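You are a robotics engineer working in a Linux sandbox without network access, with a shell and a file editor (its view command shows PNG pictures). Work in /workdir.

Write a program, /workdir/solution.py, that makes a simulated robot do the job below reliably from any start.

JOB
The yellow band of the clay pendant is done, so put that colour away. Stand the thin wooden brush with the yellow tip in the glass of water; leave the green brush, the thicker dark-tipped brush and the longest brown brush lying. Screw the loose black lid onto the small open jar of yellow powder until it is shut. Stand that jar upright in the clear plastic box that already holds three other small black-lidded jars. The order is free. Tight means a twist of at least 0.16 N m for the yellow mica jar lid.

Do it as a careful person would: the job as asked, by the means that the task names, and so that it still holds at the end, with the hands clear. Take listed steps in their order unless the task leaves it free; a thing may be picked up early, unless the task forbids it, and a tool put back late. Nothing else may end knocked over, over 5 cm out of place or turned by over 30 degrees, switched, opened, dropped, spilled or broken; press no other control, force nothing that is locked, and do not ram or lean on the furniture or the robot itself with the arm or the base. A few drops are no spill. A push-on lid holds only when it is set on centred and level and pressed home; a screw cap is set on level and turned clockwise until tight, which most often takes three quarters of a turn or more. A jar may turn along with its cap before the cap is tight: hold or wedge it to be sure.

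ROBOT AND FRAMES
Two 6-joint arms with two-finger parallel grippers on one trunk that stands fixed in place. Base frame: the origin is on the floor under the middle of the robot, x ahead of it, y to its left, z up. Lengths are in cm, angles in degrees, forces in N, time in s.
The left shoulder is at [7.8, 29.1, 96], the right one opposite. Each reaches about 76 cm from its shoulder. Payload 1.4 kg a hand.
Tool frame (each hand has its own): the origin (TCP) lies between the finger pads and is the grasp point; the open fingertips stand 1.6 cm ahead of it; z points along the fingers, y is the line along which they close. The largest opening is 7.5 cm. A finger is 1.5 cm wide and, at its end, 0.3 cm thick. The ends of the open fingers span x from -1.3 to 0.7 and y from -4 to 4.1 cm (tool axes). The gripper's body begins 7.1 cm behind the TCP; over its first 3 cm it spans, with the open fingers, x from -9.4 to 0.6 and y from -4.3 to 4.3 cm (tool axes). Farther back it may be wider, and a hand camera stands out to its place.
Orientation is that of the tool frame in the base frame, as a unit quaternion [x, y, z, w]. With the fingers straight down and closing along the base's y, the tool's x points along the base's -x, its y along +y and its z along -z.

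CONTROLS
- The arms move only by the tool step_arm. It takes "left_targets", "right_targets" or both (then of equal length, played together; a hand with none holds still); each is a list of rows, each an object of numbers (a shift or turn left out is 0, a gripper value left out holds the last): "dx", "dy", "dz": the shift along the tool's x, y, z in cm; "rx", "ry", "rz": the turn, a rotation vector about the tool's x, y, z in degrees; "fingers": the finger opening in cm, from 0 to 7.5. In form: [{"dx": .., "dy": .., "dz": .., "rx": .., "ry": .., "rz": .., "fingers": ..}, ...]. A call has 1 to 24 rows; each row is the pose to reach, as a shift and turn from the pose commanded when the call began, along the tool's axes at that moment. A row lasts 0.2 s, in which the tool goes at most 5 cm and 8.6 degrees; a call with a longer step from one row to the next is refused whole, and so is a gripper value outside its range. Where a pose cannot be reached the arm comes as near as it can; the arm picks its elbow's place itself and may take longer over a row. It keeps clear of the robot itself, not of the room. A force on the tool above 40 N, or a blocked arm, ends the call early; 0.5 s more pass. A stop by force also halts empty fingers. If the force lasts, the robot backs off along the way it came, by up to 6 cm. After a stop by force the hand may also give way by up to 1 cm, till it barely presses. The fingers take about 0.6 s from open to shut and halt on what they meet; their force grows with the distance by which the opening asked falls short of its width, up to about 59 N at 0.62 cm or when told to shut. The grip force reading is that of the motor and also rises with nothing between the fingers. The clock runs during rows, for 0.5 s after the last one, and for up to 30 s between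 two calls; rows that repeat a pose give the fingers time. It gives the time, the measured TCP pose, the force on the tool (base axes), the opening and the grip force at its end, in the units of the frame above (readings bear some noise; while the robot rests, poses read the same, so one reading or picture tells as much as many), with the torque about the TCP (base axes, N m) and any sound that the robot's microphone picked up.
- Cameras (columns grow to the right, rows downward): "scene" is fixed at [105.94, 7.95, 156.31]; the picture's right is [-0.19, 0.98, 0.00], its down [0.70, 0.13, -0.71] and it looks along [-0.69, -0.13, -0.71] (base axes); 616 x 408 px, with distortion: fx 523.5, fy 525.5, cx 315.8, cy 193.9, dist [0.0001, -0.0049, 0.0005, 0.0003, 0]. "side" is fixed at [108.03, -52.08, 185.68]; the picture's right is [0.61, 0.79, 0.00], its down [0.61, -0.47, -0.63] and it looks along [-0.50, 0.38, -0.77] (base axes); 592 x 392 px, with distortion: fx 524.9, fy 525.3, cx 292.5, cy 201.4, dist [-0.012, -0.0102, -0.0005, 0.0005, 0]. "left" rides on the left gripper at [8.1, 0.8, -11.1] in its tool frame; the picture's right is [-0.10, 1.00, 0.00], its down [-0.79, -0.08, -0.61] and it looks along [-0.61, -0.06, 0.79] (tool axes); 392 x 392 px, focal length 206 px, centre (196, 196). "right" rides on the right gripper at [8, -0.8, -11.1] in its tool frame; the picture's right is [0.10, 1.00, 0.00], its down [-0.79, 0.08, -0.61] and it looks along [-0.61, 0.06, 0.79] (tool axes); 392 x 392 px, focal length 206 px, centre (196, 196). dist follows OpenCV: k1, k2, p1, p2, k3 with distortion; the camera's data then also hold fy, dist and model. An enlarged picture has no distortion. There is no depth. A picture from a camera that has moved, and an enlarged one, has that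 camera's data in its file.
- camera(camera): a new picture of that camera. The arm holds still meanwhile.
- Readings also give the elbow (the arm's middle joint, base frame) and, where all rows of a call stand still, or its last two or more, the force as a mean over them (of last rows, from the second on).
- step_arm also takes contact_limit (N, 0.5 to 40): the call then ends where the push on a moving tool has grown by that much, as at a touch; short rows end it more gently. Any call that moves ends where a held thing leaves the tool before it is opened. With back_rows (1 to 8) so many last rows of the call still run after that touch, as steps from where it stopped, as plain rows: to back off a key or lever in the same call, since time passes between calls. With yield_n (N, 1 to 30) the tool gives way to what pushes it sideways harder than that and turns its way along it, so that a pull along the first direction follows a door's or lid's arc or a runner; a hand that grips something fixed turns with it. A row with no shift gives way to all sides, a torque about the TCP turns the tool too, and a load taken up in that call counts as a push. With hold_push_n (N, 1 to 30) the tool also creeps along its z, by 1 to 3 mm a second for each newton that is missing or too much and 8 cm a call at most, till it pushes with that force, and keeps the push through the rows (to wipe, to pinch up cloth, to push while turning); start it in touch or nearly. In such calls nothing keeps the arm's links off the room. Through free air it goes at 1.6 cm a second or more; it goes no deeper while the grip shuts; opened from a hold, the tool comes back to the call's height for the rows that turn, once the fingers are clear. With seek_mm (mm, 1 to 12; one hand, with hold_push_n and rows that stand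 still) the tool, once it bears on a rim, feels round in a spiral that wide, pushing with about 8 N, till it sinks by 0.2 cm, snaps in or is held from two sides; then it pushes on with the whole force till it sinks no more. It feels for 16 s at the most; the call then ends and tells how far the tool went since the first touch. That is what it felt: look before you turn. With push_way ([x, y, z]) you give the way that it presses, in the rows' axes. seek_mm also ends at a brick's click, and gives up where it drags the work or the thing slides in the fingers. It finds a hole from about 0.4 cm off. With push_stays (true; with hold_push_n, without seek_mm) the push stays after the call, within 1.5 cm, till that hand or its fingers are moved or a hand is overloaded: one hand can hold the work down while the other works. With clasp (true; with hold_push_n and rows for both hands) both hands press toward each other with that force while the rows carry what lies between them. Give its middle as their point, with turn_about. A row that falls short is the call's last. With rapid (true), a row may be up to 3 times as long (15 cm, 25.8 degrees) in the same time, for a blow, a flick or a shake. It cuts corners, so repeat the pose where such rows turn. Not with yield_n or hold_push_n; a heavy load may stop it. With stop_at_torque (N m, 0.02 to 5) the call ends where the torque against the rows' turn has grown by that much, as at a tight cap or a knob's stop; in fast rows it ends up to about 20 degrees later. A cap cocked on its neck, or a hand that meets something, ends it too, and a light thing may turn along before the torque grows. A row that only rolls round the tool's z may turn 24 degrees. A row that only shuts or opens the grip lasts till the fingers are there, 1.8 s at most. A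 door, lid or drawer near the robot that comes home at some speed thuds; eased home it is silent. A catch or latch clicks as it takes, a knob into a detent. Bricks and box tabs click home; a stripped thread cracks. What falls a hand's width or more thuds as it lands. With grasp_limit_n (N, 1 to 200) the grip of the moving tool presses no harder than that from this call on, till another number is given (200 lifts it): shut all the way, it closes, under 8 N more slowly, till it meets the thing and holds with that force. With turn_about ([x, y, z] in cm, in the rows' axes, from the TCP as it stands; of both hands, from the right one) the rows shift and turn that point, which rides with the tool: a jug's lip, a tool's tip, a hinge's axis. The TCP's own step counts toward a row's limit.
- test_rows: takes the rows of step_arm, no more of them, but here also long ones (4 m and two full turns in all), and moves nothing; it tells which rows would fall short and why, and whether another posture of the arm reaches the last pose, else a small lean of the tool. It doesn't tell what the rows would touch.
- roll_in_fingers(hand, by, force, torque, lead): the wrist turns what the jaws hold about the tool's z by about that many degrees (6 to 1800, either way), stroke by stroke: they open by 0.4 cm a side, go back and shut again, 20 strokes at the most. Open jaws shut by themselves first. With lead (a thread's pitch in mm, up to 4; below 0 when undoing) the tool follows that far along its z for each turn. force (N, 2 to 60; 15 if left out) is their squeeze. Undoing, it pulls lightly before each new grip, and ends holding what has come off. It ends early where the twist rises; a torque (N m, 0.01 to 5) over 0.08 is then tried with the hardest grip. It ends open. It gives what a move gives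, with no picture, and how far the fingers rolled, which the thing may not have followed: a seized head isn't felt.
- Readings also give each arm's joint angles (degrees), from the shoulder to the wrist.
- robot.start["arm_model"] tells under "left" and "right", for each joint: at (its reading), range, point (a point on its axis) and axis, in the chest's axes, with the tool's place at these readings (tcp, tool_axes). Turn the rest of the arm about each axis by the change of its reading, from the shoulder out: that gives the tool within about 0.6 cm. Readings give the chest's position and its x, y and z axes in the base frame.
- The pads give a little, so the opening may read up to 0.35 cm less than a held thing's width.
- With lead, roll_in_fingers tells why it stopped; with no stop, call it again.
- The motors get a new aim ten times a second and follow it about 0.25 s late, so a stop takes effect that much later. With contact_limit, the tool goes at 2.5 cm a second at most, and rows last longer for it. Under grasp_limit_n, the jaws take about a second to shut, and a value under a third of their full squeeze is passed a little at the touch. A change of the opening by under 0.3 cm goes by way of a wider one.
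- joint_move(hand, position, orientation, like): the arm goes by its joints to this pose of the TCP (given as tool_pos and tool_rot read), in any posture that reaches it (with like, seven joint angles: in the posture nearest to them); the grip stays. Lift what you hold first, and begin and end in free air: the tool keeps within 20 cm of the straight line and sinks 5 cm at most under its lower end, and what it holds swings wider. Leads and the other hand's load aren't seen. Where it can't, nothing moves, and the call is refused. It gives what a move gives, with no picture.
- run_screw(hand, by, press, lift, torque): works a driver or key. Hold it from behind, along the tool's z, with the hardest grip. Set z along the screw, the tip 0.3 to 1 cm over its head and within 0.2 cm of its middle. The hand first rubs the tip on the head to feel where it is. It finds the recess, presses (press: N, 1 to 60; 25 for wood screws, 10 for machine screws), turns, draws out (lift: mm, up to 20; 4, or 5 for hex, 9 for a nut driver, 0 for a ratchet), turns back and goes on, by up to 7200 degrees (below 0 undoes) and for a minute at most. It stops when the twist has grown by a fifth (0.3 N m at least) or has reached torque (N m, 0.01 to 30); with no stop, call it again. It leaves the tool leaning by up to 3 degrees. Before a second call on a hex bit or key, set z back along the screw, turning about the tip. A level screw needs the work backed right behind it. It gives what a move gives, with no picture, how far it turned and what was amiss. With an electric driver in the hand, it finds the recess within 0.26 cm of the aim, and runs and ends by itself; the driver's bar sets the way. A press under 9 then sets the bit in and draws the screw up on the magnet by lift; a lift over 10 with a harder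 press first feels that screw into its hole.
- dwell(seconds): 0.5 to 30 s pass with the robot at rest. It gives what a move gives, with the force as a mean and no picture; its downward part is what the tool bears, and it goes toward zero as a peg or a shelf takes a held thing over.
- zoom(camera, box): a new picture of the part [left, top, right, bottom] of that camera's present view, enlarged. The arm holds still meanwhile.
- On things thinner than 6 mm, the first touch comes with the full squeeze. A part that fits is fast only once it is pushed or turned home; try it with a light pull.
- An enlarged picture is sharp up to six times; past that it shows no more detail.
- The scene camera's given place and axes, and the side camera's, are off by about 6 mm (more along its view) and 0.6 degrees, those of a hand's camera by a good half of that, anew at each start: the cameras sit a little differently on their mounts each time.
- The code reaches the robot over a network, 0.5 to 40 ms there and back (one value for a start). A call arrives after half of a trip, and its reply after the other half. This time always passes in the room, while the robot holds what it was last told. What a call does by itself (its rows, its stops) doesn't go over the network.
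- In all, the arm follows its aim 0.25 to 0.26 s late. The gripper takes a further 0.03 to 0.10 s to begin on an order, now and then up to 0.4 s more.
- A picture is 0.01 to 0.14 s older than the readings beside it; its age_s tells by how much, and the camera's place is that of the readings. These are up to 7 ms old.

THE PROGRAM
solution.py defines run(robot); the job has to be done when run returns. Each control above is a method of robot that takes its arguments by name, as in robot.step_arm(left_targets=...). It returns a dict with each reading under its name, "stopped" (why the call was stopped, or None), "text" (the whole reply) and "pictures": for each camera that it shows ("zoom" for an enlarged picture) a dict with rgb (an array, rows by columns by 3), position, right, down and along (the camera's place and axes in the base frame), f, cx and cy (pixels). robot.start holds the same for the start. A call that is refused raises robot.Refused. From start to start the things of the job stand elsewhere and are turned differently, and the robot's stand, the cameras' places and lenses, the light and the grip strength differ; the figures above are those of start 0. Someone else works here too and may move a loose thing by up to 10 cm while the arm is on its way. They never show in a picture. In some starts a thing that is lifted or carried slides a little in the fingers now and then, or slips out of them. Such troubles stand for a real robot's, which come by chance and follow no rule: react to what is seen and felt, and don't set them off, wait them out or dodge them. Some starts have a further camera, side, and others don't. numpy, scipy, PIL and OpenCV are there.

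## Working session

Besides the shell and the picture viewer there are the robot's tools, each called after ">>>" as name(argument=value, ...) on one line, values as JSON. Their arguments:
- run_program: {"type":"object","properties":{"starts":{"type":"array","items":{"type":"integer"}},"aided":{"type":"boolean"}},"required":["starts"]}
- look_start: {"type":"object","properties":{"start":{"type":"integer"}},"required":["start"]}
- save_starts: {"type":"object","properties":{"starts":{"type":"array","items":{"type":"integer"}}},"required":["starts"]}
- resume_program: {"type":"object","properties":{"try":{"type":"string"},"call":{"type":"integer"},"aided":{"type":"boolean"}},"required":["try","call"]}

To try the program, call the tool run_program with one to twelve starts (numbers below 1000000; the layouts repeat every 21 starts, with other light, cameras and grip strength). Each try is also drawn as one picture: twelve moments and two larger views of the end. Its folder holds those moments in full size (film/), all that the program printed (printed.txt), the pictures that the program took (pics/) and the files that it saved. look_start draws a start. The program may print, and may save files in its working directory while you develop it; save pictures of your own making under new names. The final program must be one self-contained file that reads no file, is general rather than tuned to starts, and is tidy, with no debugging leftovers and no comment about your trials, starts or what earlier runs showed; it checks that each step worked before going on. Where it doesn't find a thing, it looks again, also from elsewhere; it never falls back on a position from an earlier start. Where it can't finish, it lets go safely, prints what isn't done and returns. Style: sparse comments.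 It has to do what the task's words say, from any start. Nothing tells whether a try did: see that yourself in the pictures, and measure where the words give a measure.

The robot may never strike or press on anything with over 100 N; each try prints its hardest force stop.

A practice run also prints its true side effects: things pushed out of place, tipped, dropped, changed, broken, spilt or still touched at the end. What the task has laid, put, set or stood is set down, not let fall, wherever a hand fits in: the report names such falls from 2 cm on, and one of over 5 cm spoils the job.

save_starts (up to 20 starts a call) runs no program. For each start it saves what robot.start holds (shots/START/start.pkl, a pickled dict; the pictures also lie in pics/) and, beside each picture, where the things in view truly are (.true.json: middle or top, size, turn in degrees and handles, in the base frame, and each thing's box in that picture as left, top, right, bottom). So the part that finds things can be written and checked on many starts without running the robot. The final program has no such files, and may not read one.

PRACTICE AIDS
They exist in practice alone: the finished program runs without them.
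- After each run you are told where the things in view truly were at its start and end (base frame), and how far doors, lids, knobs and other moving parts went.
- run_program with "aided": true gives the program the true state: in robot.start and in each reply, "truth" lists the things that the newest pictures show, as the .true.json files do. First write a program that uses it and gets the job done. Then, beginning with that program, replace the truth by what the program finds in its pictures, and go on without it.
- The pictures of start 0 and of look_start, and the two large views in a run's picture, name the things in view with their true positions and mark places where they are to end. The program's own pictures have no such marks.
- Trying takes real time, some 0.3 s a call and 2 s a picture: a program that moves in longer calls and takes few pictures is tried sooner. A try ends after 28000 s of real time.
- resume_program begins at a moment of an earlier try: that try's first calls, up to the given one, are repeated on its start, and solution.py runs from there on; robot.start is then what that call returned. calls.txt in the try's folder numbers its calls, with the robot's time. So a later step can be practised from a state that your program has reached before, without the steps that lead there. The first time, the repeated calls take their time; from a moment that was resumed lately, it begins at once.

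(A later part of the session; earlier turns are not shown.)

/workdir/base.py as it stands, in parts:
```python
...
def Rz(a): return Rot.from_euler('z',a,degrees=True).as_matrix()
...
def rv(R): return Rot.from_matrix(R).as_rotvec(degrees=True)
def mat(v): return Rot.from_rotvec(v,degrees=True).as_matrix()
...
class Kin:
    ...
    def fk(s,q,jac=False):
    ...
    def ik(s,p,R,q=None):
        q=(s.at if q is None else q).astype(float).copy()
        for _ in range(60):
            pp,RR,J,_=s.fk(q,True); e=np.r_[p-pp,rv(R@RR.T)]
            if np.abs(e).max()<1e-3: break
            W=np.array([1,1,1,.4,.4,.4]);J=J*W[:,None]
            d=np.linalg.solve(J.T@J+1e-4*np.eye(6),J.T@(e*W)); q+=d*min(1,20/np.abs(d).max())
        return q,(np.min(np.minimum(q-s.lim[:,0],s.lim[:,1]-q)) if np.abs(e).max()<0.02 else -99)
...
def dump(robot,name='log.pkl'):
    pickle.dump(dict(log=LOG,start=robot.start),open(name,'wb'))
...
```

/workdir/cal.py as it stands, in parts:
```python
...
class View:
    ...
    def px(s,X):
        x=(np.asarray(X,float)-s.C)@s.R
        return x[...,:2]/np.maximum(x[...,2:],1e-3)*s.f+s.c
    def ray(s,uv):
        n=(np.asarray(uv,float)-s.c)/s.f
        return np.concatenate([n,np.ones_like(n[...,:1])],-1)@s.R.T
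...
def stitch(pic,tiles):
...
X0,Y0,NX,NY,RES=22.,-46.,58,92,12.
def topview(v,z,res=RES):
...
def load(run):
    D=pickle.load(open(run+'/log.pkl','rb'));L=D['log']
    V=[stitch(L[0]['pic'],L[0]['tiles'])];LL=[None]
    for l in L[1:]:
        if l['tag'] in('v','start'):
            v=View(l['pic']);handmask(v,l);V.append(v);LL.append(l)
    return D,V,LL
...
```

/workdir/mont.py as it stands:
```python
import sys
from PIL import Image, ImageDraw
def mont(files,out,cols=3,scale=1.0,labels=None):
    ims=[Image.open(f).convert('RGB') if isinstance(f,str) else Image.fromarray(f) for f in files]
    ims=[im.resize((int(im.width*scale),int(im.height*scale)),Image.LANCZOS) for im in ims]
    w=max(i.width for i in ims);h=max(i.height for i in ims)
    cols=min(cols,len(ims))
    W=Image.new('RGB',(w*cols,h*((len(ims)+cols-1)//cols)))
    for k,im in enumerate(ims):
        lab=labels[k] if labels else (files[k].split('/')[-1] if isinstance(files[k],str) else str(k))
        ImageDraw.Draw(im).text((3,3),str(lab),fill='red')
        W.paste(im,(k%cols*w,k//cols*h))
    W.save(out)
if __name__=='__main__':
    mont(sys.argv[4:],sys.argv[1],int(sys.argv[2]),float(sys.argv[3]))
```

View /workdir/tmp/a.png

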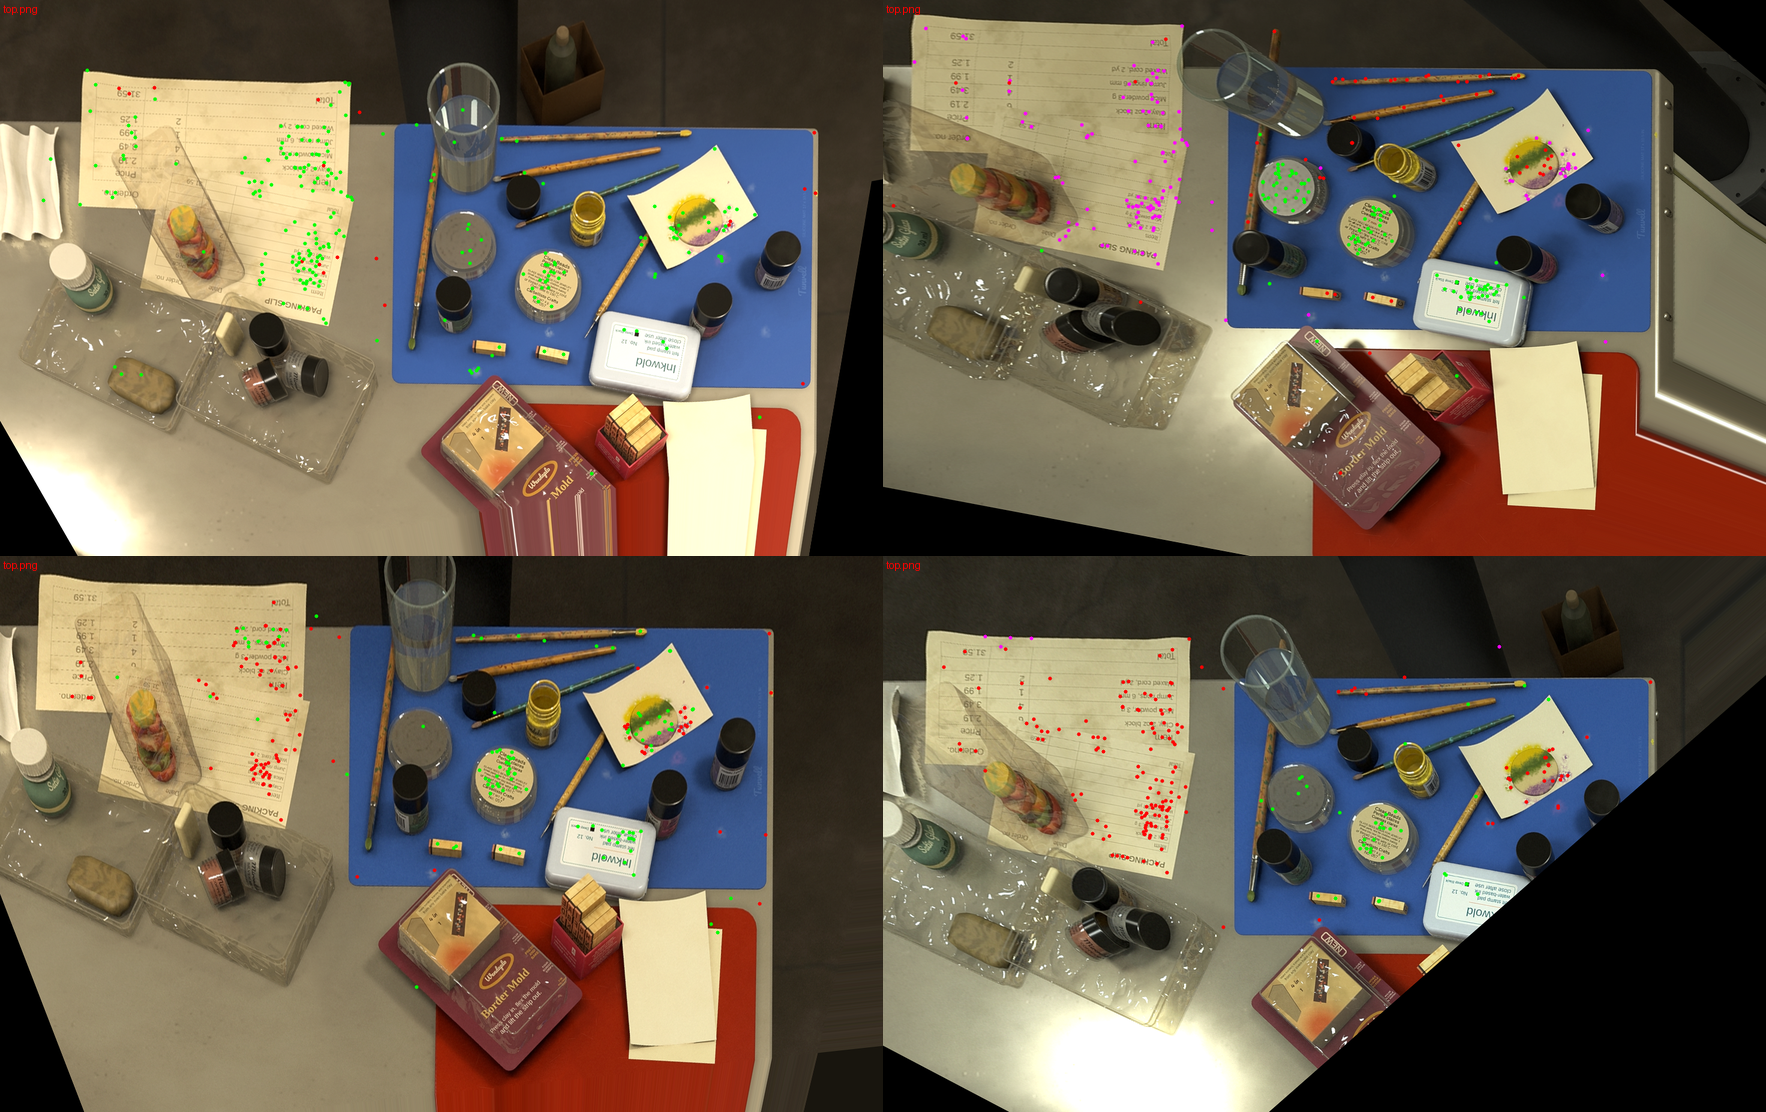

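```bash
cd /workdir; cat > an5.py <<'E'
from cal import *
from scipy.optimize import least_squares
def shift(run):
    k=int(run.split('start')[-1])%21
    return np.array([0,0,0.]) if k in(0,3) else np.array([-5,-5,0.]) if k in(1,4,6,8,10,12,14) else np.array([0,-5,0.])
def gauge(run,v,X,use):
    sh=shift(run);P=X[use]-sh
    sel=((P[:,1]<-6)&(P[:,0]>37)&(P[:,0]<54)&(P[:,1]>-20))|((P[:,1]>33)&(P[:,0]<48)&(P[:,0]>36))
    im,m=topview(v,np.median(P[sel,2]));blue=(im[...,2].astype(int)-im[...,0]>45)
    uv=v.px(X[use]);b=v.rgb[np.clip(uv[:,1].astype(int),0,v.rgb.shape[0]-1),np.clip(uv[:,0].astype(int),0,v.rgb.shape[1]-1)].astype(int)
    onm=(b[:,2]-b[:,0]>35)&(np.abs(P[:,2]-np.median(P[sel,2]))<0.6);sel|=onm
    Q=X[use][sel];z=Q[:,2]-0.08*onm[sel];A=np.c_[Q[:,:2]-[46,5],np.ones(len(Q))];w=np.ones(len(Q))
    for _ in range(30):
        s=np.linalg.lstsq(A*w[:,None],z*w,rcond=None)[0];e=A@s-z;w=1/np.sqrt(1+(e/0.05)**2)
    nrm=np.array([-s[0],-s[1],1]);Rg=mat(np.degrees(np.cross(nrm/np.linalg.norm(nrm),[0,0,1])));o=np.array([46,5,s[2]])
    v.R=Rg@v.R;v.C=Rg@(v.C-o)+[46,5,80.02]
    im,m=topview(v,80.1,24);blue=np.uint8((im[...,2].astype(int)-im[...,0]>35)&(m>0));n,lab,st,_=cv2.connectedComponentsWithStats(cv2.morphologyEx(blue,cv2.MORPH_OPEN,np.ones((3,3))))
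    pts=np.argwhere(np.isin(lab,np.where(st[:,4]>3000)[0][1:]))/24+[X0,Y0];hull=pts[cv2.convexHull(pts.astype(np.float32),returnPoints=False)[:,0]]
    best=min(((np.ptp(hull@Rz(a)[:2,:2].T,axis=0).prod(),a) for a in np.arange(-3,3,.02)));a=best[1];h=hull@Rz(a)[:2,:2].T
    sc=(np.array([26.9,43.6])/np.ptp(h,axis=0));c=np.r_[(h.min(0)+h.max(0))/2,80.02]
    print('tilt',np.degrees(s[:2]),'z',s[2].round(2),'yaw',round(a,2),'scale',sc*100,'centre',c-sh)
    sc=sc[1]
    f=lambda Y:((((Y-o)@Rg.T+[46,5,80.02])@Rz(a).T-c)*sc+[48.5,17.3,80.02]+sh)
    return f,Rz(a)@Rg
if __name__=='__main__':
  for run in sys.argv[1:]:
    R,C,X,obs,inl,R0,C0,LL,K=pickle.load(open(run+'/cal.pkl','rb'))
    D=pickle.load(open(run+'/log.pkl','rb'));v=stitch(D['log'][0]['pic'],D['log'][0]['tiles']);v.R,v.C=R[0],C[0]
    use=np.unique(obs[inl&(obs[:,0]==0),1].astype(int))
    f,Rg=gauge(run,v,X,use);R=Rg@R;C=f(C)
    print(' scene err',C[0]-C0[0],rv(R[0]@R0[0].T))
    pickle.dump((R,C,R0,C0,LL,K,np.bincount(obs[inl,0].astype(int))),open(run+'/true.pkl','wb'))
    if run.endswith('start0'):
      for i,l in enumerate(LL):
        if l:
            dR=R[i]@R0[i].T;print(l['side'][0],'tcp err',C[i]+dR@(l['p']-C0[i])-l['p'],'rot',rv(dR).round(1),l['q'].round())
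E
python3 an5.py runs/007_start{0,1,8,15} | sed 's/  */ /g'
```

```text
tilt [-0.14 -0.14] z 81.2 yaw 0.66 scale [101.09 101.47] centre [49.36 17.2 80.02]
 scene err [ 0.2 0.48 -0.12] [-0.16 -0.64 0.2 ]
l tcp err [-0.3 -1.29 -0. ] rot [-4.4 -7.2 3.9] [26. 7. 93. 80. 90. 25.]
l tcp err [-0.38 -1.27 0. ] rot [-3.8 -7.5 3.9] [22. 22. 83. 76. 90. 22.]
l tcp err [-0.11 -0.33 -0.03] rot [-1.5 -8.3 3.9] [ 5. 25. 81. 74. 90. 15.]
l tcp err [-0.27 -0.52 0.63] rot [-3. -7.8 3.9] [11. 29. 76. 64. 92. 11.]
l tcp err [-0.71 -0.63 1.01] rot [-4.3 -7. 3.7] [19. 41. 60. 59. 90. -1.]
l tcp err [-0.74 -1.22 0.29] rot [-4.7 -6.7 3.9] [27. 40. 62. 71. 90. 2.]
l tcp err [-0.99 -1.45 0.32] rot [-5.6 -5.8 3.9] [37. 41. 59. 72. 90. -3.]
l tcp err [-0.9 -1.25 0.62] rot [-5.3 -5.3 4.2] [ 39. 38. 63. 69. 82. -43.]
l tcp err [-0.88 -0.85 1.18] rot [-4.3 -5. 3.1] [ 29. 9. 103. 48. 62. -51.]
l tcp err [-0.77 -0.98 0.18] rot [-4.7 -6.8 4.1] [ 30. 28. 80. 71. 90. -54.]
l tcp err [-1.1 -1.14 -0.47] rot [-5.2 -7.4 4.2] [ 35. 38. 68. 83. 101. -49.]
l tcp err [-0.14 -0.93 0.21] rot [-3. -7.8 3.8] [17. 34. 72. 74. 90. 46.]
l tcp err [ 0.09 -0.82 0.66] rot [-2.7 -8.1 3.8] [15. 27. 83. 70. 90. 85.]
l tcp err [-0.43 -0.51 0.37] rot [-2.4 -6.8 3.5] [12. 26. 84. 66. 71. 13.]
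r tcp err [ 0.6 -0.18 0.07] rot [ 0.4 -0.6 0.9] [32. 16. 82. 82. 90. 31.]
r tcp err [ 0.67 -0.26 0.04] rot [ 0.5 -0.6 0.8] [25. 23. 80. 76. 90. 25.]
r tcp err [ 0.68 -0.23 0.12] rot [ 0.3 -0.9 0.8] [ 9. 26. 77. 73. 91. 9.]
r tcp err [ 0.7 -0.18 0.11] rot [ 0.4 -0.8 0.7] [22. 37. 61. 72. 91. 2.]
r tcp err [ 0.44 -0.06 0.22] rot [ 0.2 -0.8 1. ] [17. 39. 59. 57. 93. 6.]
r tcp err [ 0.43 -0.17 0.19] rot [-0.1 -0.7 0.7] [17. 49. 51. 40. 92. 2.]
r tcp err [ 0.55 -0.14 0.22] rot [ 0.1 -0.5 0.9] [28. 41. 65. 39. 89. -1.]
r tcp err [ 0.41 -0.12 0.23] rot [ 0.1 -0.6 1. ] [41. 42. 60. 42. 93. 5.]
r tcp err [0.48 0.04 0.05] rot [ 0.3 -0.8 0.9] [40. 45. 48. 66. 90. 0.]
r tcp err [ 0.63 0.48 -0.07] rot [ 0.9 -0.4 0.8] [ 36. 41. 57. 82. 90. -33.]
r tcp err [ 0.32 -0.38 0.02] rot [ 0.1 -0.5 0.9] [19. 33. 69. 78. 90. 58.]
tilt [-0.28 -0.11] z 80.14 yaw 0.58 scale [99.16 99.21] centre [47.71 17.51 80.02]
 scene err [-0.76 -0.18 -0.51] [ 0.31 -0.21 0.21]
tilt [-0.32 -0.11] z 81.06 yaw 0.4 scale [101.1 101.4] centre [49.09 17.35 80.02]
 scene err [0.47 0.74 0.5 ] [ 0.17 -0.37 0.73]
tilt [-0.32 0.14] z 80.67 yaw 0.2 scale [101.76 102.03] centre [48.6 17.56 80.02]
 scene err [0.82 0.65 0.98] [-0.44 -0.1 0.76]
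```

```bash
cd /workdir; cat > an6.py <<'E'
from base import *
import sys
from scipy.optimize import least_squares
def grav(K,q):
    p,R,J,P=K.fk(q,True);A=J[3:].T
    pts=[((P[1]+P[2])/2,1.5,1),((P[2]+P[3])/2,1.0,2),((P[3]+P[4])/2,.5,3),(P[5],.4,4),(P[5]*.4+p*.6,.7,5)]
    return np.array([sum(m*np.cross(c-P[j],[0,0,-9.8])@A[j]/100 for c,m,k in pts if k>=j) for j in range(6)])
for run in sys.argv[1:]:
    R,C,R0,C0,LL,KK,cnt=pickle.load(open(run+'/true.pkl','rb'))
    for side in('left','right'):
        K=KK[side];I=[i for i,l in enumerate(LL) if l and l['side']==side and cnt[i]>60];G=np.array([grav(K,LL[i]['q']) for i in I])
        for name,sig in [('off',np.r_[[5]*6,[.25]*3,[.25]*3,[1e-6]*6,[1e-6]*6,[1e-6]*6]),('off+g',np.r_[[5]*6,[.25]*3,[.25]*3,[.5]*6,[1e-6]*6,[1e-6]*6]),('off+gain',np.r_[[5]*6,[.25]*3,[.25]*3,[1e-6]*6,[3]*6,[1e-6]*6]),('off+base',np.r_[[5]*6,[.25]*3,[.25]*3,[1e-6]*6,[1e-6]*6,[1]*6]),('off+tool',np.r_[[5]*6,[2]*3,[8]*3,[1e-6]*6,[1e-6]*6,[1e-6]*6])]:
            def res(u):
                th=u*sig;out=[]
                for i,g in zip(I,G):
                    l=LL[i];p0,Q0=K.fk(l['q']);p,Q=K.fk(l['q']+th[:6]+th[12:18]*g+th[18:24]*(l['q']-K.at)/100)
                    Bm=mat(th[27:30]);p=Bm@(p-K.pt[0])+K.pt[0]+th[24:27];Q=Bm@Q
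                    c=Q0.T@(C0[i]-p0)+th[6:9];Rc=Q@mat(th[9:12])@Q0.T@R0[i]
                    out+=[(p+Q@c-C[i])/.1,rv(Rc@R[i].T)/.15]
                return np.r_[np.concatenate(out),u]
            s=least_squares(res,np.zeros(30));e=s.fun[:-30].reshape(-1,6);th=s.x*sig
            print(run[-3:],side[0],'%-8s'%name,'rms mm %.1f deg %.2f'%(np.sqrt((e[:,:3]**2).mean()),.15*np.sqrt((e[:,3:]**2).mean())),th[sig>1e-5].round(1))
E
python3 an6.py runs/007_start{0,1,8,15} | sed 's/  */ /g'
```

```text
rt0 l off rms mm 4.9 deg 0.24 [ 1.1 -7.5 11.4 -12.3 -0.1 5. 0.1 0.1 -0.7 -0. 0.1 -0. ]
rt0 l off+g rms mm 4.3 deg 0.25 [ 1.2 -10.6 13.1 -12.3 -0.1 5.1 0.1 0.1 -0.7 -0. 0.1 -0. -0. 0.3 -0.3 -0.1 0.8 0.2]
rt0 l off+gain rms mm 3.1 deg 0.33 [ 1.3 -7.4 10.2 -11.9 -0.1 4.9 0.2 0.1 -0.5 0. 0. -0. 4. -0.6 -5.4 0.3 -2.1 -1. ]
rt0 l off+base rms mm 0.8 deg 0.12 [-0.3 -0.2 -0.3 -7.9 -0.3 3.7 0.3 -0. -0.2 0.1 0.2 0. -3.4 0.4 -0. 0.1 0. 0. ]
rt0 l off+tool rms mm 4.9 deg 0.24 [ 1.1 -7.3 11.7 -12.7 -0.1 0.7 0.1 -0.9 -0.9 -0. 0.1 -4.3]
rt0 r off rms mm 0.6 deg 0.12 [-0.1 0.2 0.2 -0.9 -0.3 -1. -0.3 -0.3 -0.2 0. -0.3 0.1]
rt0 r off+g rms mm 0.6 deg 0.10 [-0.1 0.2 -0.2 -0.7 -0.4 -1. -0.3 -0.3 -0.1 0.1 -0.4 0.1 -0. 0. 0. 0.2 0.2 0. ]
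rt0 r off+gain rms mm 0.6 deg 0.09 [-0.1 0.3 -0.2 -0.7 -0.4 -1. -0.2 -0.3 -0.1 0.1 -0.4 0.1 0.2 -0.1 -0.2 -0.8 -1.9 -0.2]
rt0 r off+base rms mm 0.5 deg 0.11 [ 0.1 0.4 -1. 0.3 -0.5 -0.7 -0.3 -0.3 -0.2 0.1 -0.3 0.1 0.1 -0.2 -0.5 -0.1 -0.3 0. ]
rt0 r off+tool rms mm 0.6 deg 0.12 [-0. 0.2 0.3 -1. -0.3 -0.9 -0.3 -0.3 -0.3 0. -0.4 0. ]
rt1 l off rms mm 0.5 deg 0.16 [-0. 0. 0.7 -0.9 0.2 2.1 0.2 0. 0.3 0.2 -0.1 -0. ]
rt1 l off+g rms mm 0.5 deg 0.15 [-0. -0.2 1. -0.8 0.2 2.1 0.2 0. 0.3 0.1 -0. -0. -0. 0. -0.1 0.4 0.5 0. ]
rt1 l off+gain rms mm 0.5 deg 0.14 [-0. 0.1 0.5 -0.9 0.2 2.1 0.2 0. 0.3 0.1 -0.1 -0. -0.3 -0.3 -0.9 -0.9 -1. -0.1]
rt1 l off+base rms mm 0.4 deg 0.14 [-0.4 0.5 0.2 -0.1 -0.1 1.8 0.2 -0. 0.3 0.1 -0.2 0. 0. -0.2 -0.4 0. -0.8 0. ]
rt1 l off+tool rms mm 0.5 deg 0.16 [-0. 0. 0.5 -0.7 0.2 1. 0.2 -0.2 0.4 0.2 -0.1 -1.1]
rt1 r off rms mm 2.2 deg 0.18 [ 0.2 3.1 -3.5 3.9 2.8 -0.4 -0.2 0. -0.2 -0.4 0.1 -0. ]
rt1 r off+g rms mm 2.0 deg 0.15 [ 0.2 4.3 -4.2 4.5 2.8 -0.4 -0. -0.1 -0. -0.4 -0. 0. -0. -0.1 -0.1 0.7 0.3 0. ]
rt1 r off+gain rms mm 1.7 deg 0.18 [ 0.2 3.5 -4.1 4.2 2.8 -0.3 -0.2 -0.1 -0. -0.4 -0.1 0. -1.8 -1.3 -0.4 -1.6 -5.2 0.5]
rt1 r off+base rms mm 0.5 deg 0.13 [ 1.1 0.3 0.5 3.3 2.4 0.5 0. 0.1 -0.4 -0.2 -0. -0. 1.8 -0.2 -0.6 -0.1 -0.5 0. ]
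rt1 r off+tool rms mm 2.2 deg 0.18 [ 0.2 3.1 -3.4 3.7 2.9 3.4 -0.3 -0.8 -0.3 -0.5 0.1 -3.8]
rt8 l off rms mm 1.2 deg 0.19 [ 0.1 -1.3 2.2 -2.2 -0.2 2. 0.2 0.1 0. -0.1 0.2 -0. ]
rt8 l off+g rms mm 1.1 deg 0.16 [ 0.1 -2.4 2.1 -2.1 -0.2 2. 0.2 0.1 0.1 -0.1 0.2 -0. 0. 0.1 0. 0.2 0.5 0. ]
rt8 l off+gain rms mm 1.0 deg 0.16 [ 0.1 -1.4 1.9 -2.1 -0.2 1.9 0.2 0.1 0.1 -0.1 0.1 -0. 0.5 0.3 -1.3 -0.5 -1.1 -0.3]
rt8 l off+base rms mm 0.4 deg 0.14 [-0.6 0.7 0.5 -1.5 -0.9 1.4 0.2 0.1 0. -0.1 0. -0. -0.5 -0.1 -0. 0.3 -1. 0. ]
rt8 l off+tool rms mm 1.2 deg 0.19 [ 0.1 -1.3 2.2 -2.2 -0.2 1.1 0.2 -0.1 0. -0.1 0.2 -0.9]
rt8 r off rms mm 1.2 deg 0.21 [ 0.9 -1.5 2.8 -3.2 1.8 -0.3 1. -0.1 -0.5 0.2 -0.1 -0. ]
rt8 r off+g rms mm 1.1 deg 0.17 [ 0.9 -2.5 0.9 -3. 1.7 -0.3 0.9 -0. -0.3 0.3 -0.2 -0. -0. 0.1 0.4 -0. -0.2 -0. ]
rt8 r off+gain rms mm 1.0 deg 0.17 [ 0.9 -1.7 2.3 -3. 1.7 -0.3 1. -0.1 -0.3 0.4 -0.1 -0. 1. 0.6 -0.8 -0.9 2.5 -0.1]
rt8 r off+base rms mm 0.6 deg 0.14 [ 0.4 0.6 -0.1 -1.7 1.3 -0.6 0.9 -0.2 -0.5 0.1 -0.2 0. -0.7 0.1 -0.3 -0.1 -0.8 0. ]
rt8 r off+tool rms mm 1.2 deg 0.21 [ 0.9 -1.4 2.7 -3.4 1.8 0. 1.1 -0.1 -0.6 0.2 -0.1 -0.3]
t15 l off rms mm 1.5 deg 0.18 [-0.2 -1.8 2.7 -2.7 -1.1 3. 0.3 0.3 -0.5 0. 0.2 -0.1]
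t15 l off+g rms mm 1.3 deg 0.16 [-0.1 -2.9 3.8 -2.7 -1.2 3. 0.3 0.3 -0.5 0. 0.2 -0.1 0. 0.1 -0.2 0.3 0.6 0.1]
t15 l off+gain rms mm 1.1 deg 0.17 [-0.1 -1.8 2.6 -2.7 -1.2 2.9 0.3 0.3 -0.5 0. 0.1 -0.1 0.7 0.1 -1.8 -0.7 -1.4 -0.2]
t15 l off+base rms mm 0.6 deg 0.13 [-0.9 0.6 -0.4 -1.3 -1.7 2.3 0.3 0.3 -0.5 0. 0.1 -0.1 -0.8 -0.1 -0.3 0.3 -0.8 0. ]
t15 l off+tool rms mm 1.5 deg 0.18 [-0.1 -1.7 2.9 -3. -1.1 2.1 0.3 0.1 -0.6 0. 0.2 -0.9]
t15 r off rms mm 1.1 deg 0.19 [-0.1 -1.1 2.8 -2.6 -0.9 -0.3 0.4 0.2 -0.3 -0.4 0. -0.1]
t15 r off+g rms mm 1.1 deg 0.15 [-0.1 -2. 2.5 -2.5 -1.1 -0.3 0.3 0.3 -0.2 -0.3 -0. -0.1 0. 0.1 0.1 0.2 0. 0. ]
t15 r off+gain rms mm 0.8 deg 0.15 [-0.1 -1.2 2.2 -2.3 -1.1 -0.3 0.4 0.2 -0.1 -0.2 -0. -0.1 1. 0.1 -1.5 -0.8 -2.6 -0.1]
t15 r off+base rms mm 0.5 deg 0.12 [ 0.1 0.8 -0.3 -0.5 -1.6 0. 0.3 0.2 -0.2 -0.3 0. -0. -0.2 -0.4 -0.6 -0.2 -1.1 0. ]
t15 r off+tool rms mm 1.1 deg 0.18 [-0.1 -1. 2.8 -2.7 -0.8 0.7 0.4 0. -0.3 -0.5 0.1 -1.1]
```

```bash
cd /workdir; cat > an7.py <<'E'
from base import *
import sys
from scipy.optimize import least_squares
def grav(K,q):
    p,R,J,P=K.fk(q,True);A=J[3:].T
    pts=[((P[1]+P[2])/2,1.5,1),((P[2]+P[3])/2,1.0,2),((P[3]+P[4])/2,.5,3),(P[5],.4,4),(P[5]*.4+p*.6,.7,5)]
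    return np.array([sum(m*np.cross(c-P[j],[0,0,-9.8])@A[j]/100 for c,m,k in pts if k>=j) for j in range(6)])
QN=np.array([0,20,85,75,90,0.])
for run in sys.argv[1:]:
    R,C,R0,C0,LL,KK,cnt=pickle.load(open(run+'/true.pkl','rb'))
    for side in('left','right'):
        K=KK[side];I=[i for i,l in enumerate(LL) if l and l['side']==side and cnt[i]>60];G=np.array([grav(K,LL[i]['q']) for i in I])
        for name,sig in [('nog',np.r_[[.5]*3,[5]*3,[.25]*3,[.25]*3,[1e-6]*6,[.6]*3]),('g',np.r_[[.3]*3,[5]*3,[.25]*3,[.25]*3,[1e-6,.2,.2,.5,.5,1e-6],[.6]*3])]:
            def res(u):
                th=u*sig;out=[]
                t=K.fk(QN)[0]-K.fk(QN+th[:6]+th[12:18]*grav(K,QN))[0]+th[18:21]
                for i,g in zip(I,G):
                    l=LL[i];p0,Q0=K.fk(l['q']);p,Q=K.fk(l['q']+th[:6]+th[12:18]*g)
                    c=Q0.T@(C0[i]-p0)+th[6:9];Rc=Q@mat(th[9:12])@Q0.T@R0[i]
                    out+=[(p+t+Q@c-C[i])/.1,rv(Rc@R[i].T)/.15]
                return np.r_[np.concatenate(out),u]
            s=least_squares(res,np.zeros(21));e=s.fun[:-21].reshape(-1,6);th=s.x*sig
            print(run[-3:],side[0],'%-4s'%name,'rms mm %.1f deg %.2f'%(np.sqrt((e[:,:3]**2).mean()),.15*np.sqrt((e[:,3:]**2).mean())),th[:6].round(1),th[6:9],th[9:12].round(1),th[13:17],th[18:])
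E
python3 an7.py runs/007_start{0,1,8,15} | sed 's/  */ /g'
```

```text
rt0 l nog rms mm 0.8 deg 0.12 [-0.3 -0.1 -0.1 -8.3 -0.3 3.7] [ 0.26 -0.02 -0.16] [0.1 0.2 0. ] [0. 0. 0. 0.] [ 0.07 0.23 -0.18]
rt0 l g rms mm 0.8 deg 0.10 [-0.3 -0.2 -0. -8.4 -0.3 3.7] [ 0.28 -0.01 -0.11] [0.1 0.2 0. ] [ 0.02 -0.01 0.35 0.29] [ 0.11 0.23 -0.1 ]
rt0 r nog rms mm 0.6 deg 0.12 [ 0.1 0.2 -0.2 -0.4 -0.3 -0.8] [-0.28 -0.25 -0.23] [ 0.1 -0.3 0.1] [ 0. 0. 0. -0.] [ 0.35 -0.05 -0.26]
rt0 r g rms mm 0.5 deg 0.10 [ 0.1 0. -0.1 -0.3 -0.4 -0.8] [-0.27 -0.26 -0.17] [ 0.1 -0.3 0.1] [ 0.02 -0.08 0.27 0.16] [ 0.4 -0.04 -0.19]
rt1 l nog rms mm 0.4 deg 0.16 [-0.4 -0. -0. -0.1 0.2 1.8] [ 0.16 -0.02 0.27] [ 0.2 -0.1 0. ] [0. 0. 0. 0.] [-0.04 -0.1 -0.35]
rt1 l g rms mm 0.4 deg 0.14 [-0.4 -0.1 0. -0.2 0.2 1.7] [ 0.18 -0.01 0.34] [ 0.2 -0.1 -0. ] [ 0.01 -0.02 0.42 0.35] [ 0.01 -0.11 -0.27]
rt1 r nog rms mm 0.6 deg 0.15 [ 0.9 -0. -0. 3.7 2.8 0.3] [ 0.04 0.12 -0.4 ] [-0.2 -0. -0. ] [ 0. 0. 0. -0.] [ 0.12 -0.34 -0.41]
rt1 r g rms mm 0.6 deg 0.10 [ 0.8 -0.1 -0. 3.5 2.7 0.2] [ 0.05 0.13 -0.26] [-0.1 -0.1 -0. ] [ 0.02 -0.01 0.43 0.15] [ 0.16 -0.33 -0.26]
rt8 l nog rms mm 0.6 deg 0.17 [-0.6 0.1 0.1 -1.4 -0.2 1.3] [0.24 0.09 0.03] [-0. 0.2 -0. ] [ 0. -0. 0. -0.] [-0.17 -0.03 -0.19]
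rt8 l g rms mm 0.6 deg 0.15 [-0.6 -0.1 0. -1.8 -0.2 1.4] [0.26 0.1 0.09] [-0.1 0.2 -0. ] [0.03 0.06 0.37 0.27] [-0.1 -0.04 -0.09]
rt8 r nog rms mm 0.7 deg 0.17 [ 0.2 0.1 -0.1 -2. 1.8 -0.9] [ 0.89 -0.15 -0.49] [ 0. -0.1 0. ] [ 0. 0. 0. -0.] [-0.08 -0.24 -0.32]
rt8 r g rms mm 0.7 deg 0.12 [ 0.2 -0. -0.1 -2.4 1.7 -0.9] [ 0.9 -0.15 -0.32] [ 0.1 -0.2 0. ] [ 0.01 0.06 0.37 -0.07] [-0.05 -0.23 -0.15]
t15 l nog rms mm 0.7 deg 0.15 [-0.9 0.2 -0.2 -1.8 -1.1 2.3] [ 0.34 0.25 -0.5 ] [ 0.1 0.2 -0.1] [0. 0. 0. 0.] [-0.13 -0.16 -0.18]
t15 l g rms mm 0.7 deg 0.14 [-0.8 -0. -0. -1.6 -1.2 2.4] [ 0.36 0.27 -0.45] [ 0.1 0.2 -0.1] [ 0.03 -0.07 0.4 0.39] [-0.06 -0.17 -0.1 ]
t15 r nog rms mm 0.7 deg 0.18 [-0.1 0.1 -0.2 -0.9 -0.9 -0.3] [ 0.3 0.22 -0.19] [-0.4 0.1 -0.1] [ 0. 0. 0. -0.] [-0.06 -0. -0.47]
t15 r g rms mm 0.7 deg 0.15 [-0.1 -0.1 -0.1 -0.9 -1. -0.3] [ 0.31 0.2 -0.06] [-0.3 0. -0. ] [ 0.03 -0.06 0.42 0.01] [ 0.01 0.01 -0.32]
```

```bash
cd /workdir
cat > an8.py <<'E'
from base import *
for run in ['runs/006_start0','runs/006_start3','runs/007_start1','runs/007_start15']:
    D=pickle.load(open(run+'/log.pkl','rb'))
    for side in ('left','right'):
        L=[l for l in D['log'] if l['side']==side and l['tag'] not in('z','tips')]
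        if not L: continue
        K=Kin(D['start'],side);Q=np.array([l['q'] for l in L]);Qc=np.array([K.ik(l['cp'],l['cR'],l['q'])[0] for l in L])
        dq=np.diff(Q,axis=0);e=(Qc-Q)[1:]
        print(run[5:],side[0],' | '.join('%.2f %.2f (%.2f)'%(np.mean(e[dq[:,j]>.5,j]) if (dq[:,j]>.5).any() else 9,np.mean(e[dq[:,j]<-.5,j]) if (dq[:,j]<-.5).any() else 9,np.std(e[dq[:,j]>.5,j]) if (dq[:,j]>.5).any() else 9) for j in range(6)))
from cal import View
from mont import mont
ims=[]
for run in ['runs/007_start0','runs/007_start1','runs/007_start8','runs/007_start15']:
    D=pickle.load(open(run+'/log.pkl','rb'))
    for side in ('left','right'):
        L=[l for l in D['log'] if l['side']==side and l['tag']=='z']
        g=np.array([l['pic']['rgb'].max(2) for l in L[:5]]);ims.append(np.dstack([np.sort(g,0)[-2][250:]]*3))
mont(ims,'tmp/a.png',4,1.1)
E
python3 an8.py
```

```text
006_start0 l 0.16 -0.19 (0.07) | 0.70 -0.65 (0.22) | 0.21 -0.59 (0.34) | 0.31 -0.11 (0.17) | 0.46 -0.29 (0.00) | 0.34 -0.29 (0.14)
006_start3 l 0.13 -0.24 (0.04) | 0.53 -0.92 (0.27) | 0.26 -0.44 (0.24) | 0.30 -0.21 (0.23) | 0.26 -0.61 (0.00) | 0.26 -0.32 (0.13)
007_start1 l 0.11 -0.07 (0.05) | 0.74 -0.38 (0.21) | 0.03 -0.72 (0.31) | 0.58 0.12 (0.10) | 0.30 -0.42 (0.14) | 0.39 -0.39 (0.08)
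007_start1 r 0.02 -0.16 (0.06) | 0.99 -0.98 (0.25) | 0.49 -0.87 (0.24) | 0.85 -0.04 (0.67) | 0.17 -0.20 (0.27) | 0.33 -0.35 (0.15)
007_start15 l 0.18 -0.14 (0.10) | 0.75 -0.44 (0.13) | 0.08 -0.62 (0.42) | 0.26 -0.16 (0.02) | 0.36 -0.26 (0.13) | 0.28 -0.29 (0.20)
007_start15 r 0.38 0.33 (0.41) | 0.84 -0.88 (0.29) | 0.30 -0.65 (0.33) | 0.64 -0.16 (0.39) | 0.65 -0.20 (0.24) | 0.71 -0.10 (0.19)
```

View /workdir/tmp/a.png

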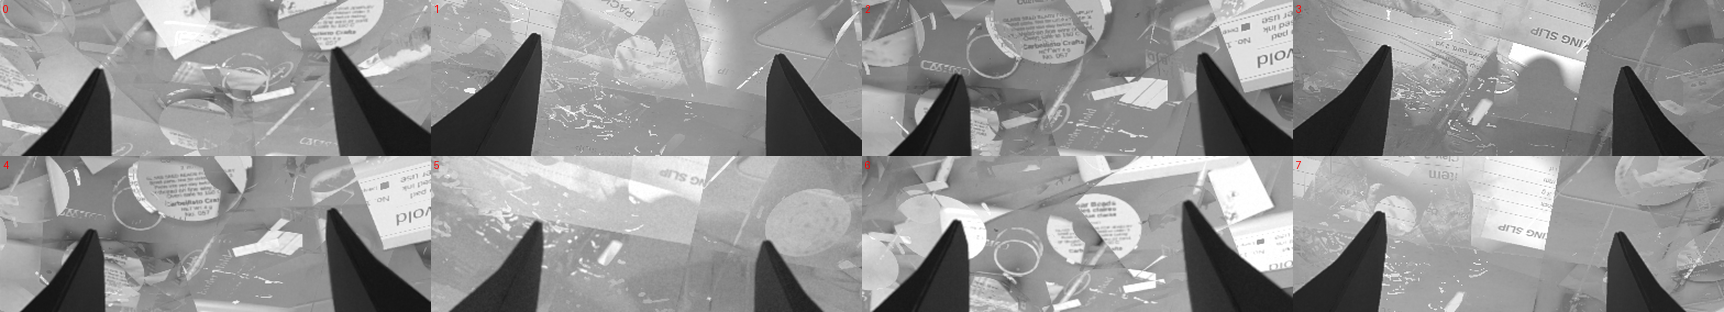

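```bash
cd /workdir; cat > an9.py <<'E'
from cal import *
def apexes(L,rank=-2):
    l=L[0];v=View(l['pic']);v.C=l['R'].T@(v.C-l['p']);v.R=l['R'].T@v.R
    g=np.sort(np.array([x['pic']['rgb'].max(2) for x in L]),0)[rank].astype(np.float32)
    out=[]
    for s in(-1,1):
        tip=np.array([.5,s*(l['gap']/2+.1),1.6]);up=np.array([.8,0,.6])
        a,b=np.meshgrid(np.arange(-1.2,1.2,.01),np.arange(-2,1.5,.01))
        P=tip+a[...,None]*[0,1,0]+b[...,None]*up;u=v.px(P).astype(np.float32)
        im=cv2.remap(g,u[...,0],u[...,1],cv2.INTER_LINEAR,borderMode=cv2.BORDER_REPLICATE)
        dark=np.percentile(im[:60],15);m=np.uint8(im<(dark+np.median(im[220:]))/2)
        n,lab=cv2.connectedComponents(m);k=np.bincount(lab[:30][m[:30]>0]).argmax();m=lab==k
        top=np.where(m.sum(1)>8)[0].max();y=a[top-15:top+1][m[top-15:top+1]].mean()
        out.append(v.ray(v.px(tip+[0,y,0]+b[top,0]*up)))
    return v.C,np.array(out)
D=pickle.load(open('runs/005_start0/log.pkl','rb'))
for l in D['log'][:4]:
    C,d=apexes([l],-1);t=(1.6-C[2]+.15)/d[:,2];P=C+d*t[:,None];print(l['gap'],P.ravel(),(P[1,1]-P[0,1]).round(3))
HE={'0l':[.28,-.01,-.11],'0r':[-.27,-.26,-.17],'1l':[.18,-.01,.34],'1r':[.05,.13,-.26],'8l':[.26,.1,.09],'8r':[.9,-.15,-.32],'15l':[.36,.27,-.45],'15r':[.31,.2,-.06]}
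for st in(0,1,8,15):
    D=pickle.load(open(f'runs/007_start{st}/log.pkl','rb'))
    for side in ('left','right'):
        L=[l for l in D['log'] if l['side']==side and l['tag']=='z'][:5]
        C,d=apexes(L);t=np.linalg.lstsq(np.c_[-d[0],d[1]],[0,L[0]['gap']+.2,0],rcond=None)[0];P=C+d*t[:,None]
        t=7.71/(d[1,1]/d[1,2]-d[0,1]/d[0,2]);P=C+d/d[:,2:]*t
        print(st,side,P.mean(0),P.mean(0)+HE[f'{st}{side[0]}'],P[1]-P[0])
E
python3 an9.py
```

```text
7.51 [ 0.35 -3.96  1.75  0.39  3.95  1.75] 7.912
5.0 [ 0.38 -2.73  1.75  1.58  3.61  1.75] 6.337
3.59 [ 0.34 -2.02  1.75  0.86  2.98  1.75] 5.004
2.0 [ 0.34 -1.2   1.75  0.36  1.16  1.75] 2.359
0 left [ 0.56 -0.01  1.41] [ 0.84 -0.02  1.3 ] [0.05 7.71 0.  ]
0 right [1.24 0.34 1.38] [0.97 0.08 1.21] [0.03 7.71 0.  ]
1 left [0.65 0.07 0.92] [0.83 0.06 1.26] [0.01 7.71 0.  ]
1 right [0.67 0.03 1.4 ] [0.72 0.16 1.14] [-0.03  7.71  0.  ]
8 left [ 0.55 -0.1   1.2 ] [ 0.81 -0.    1.29] [0.02 7.71 0.  ]
8 right [-0.27  0.29  1.69] [0.63 0.14 1.37] [-0.05  7.71  0.  ]
15 left [ 0.4  -0.2   1.81] [0.76 0.07 1.36] [0.   7.71 0.  ]
15 right [ 0.24 -0.25  1.2 ] [ 0.55 -0.05  1.14] [-0.02  7.71  0.  ]
```

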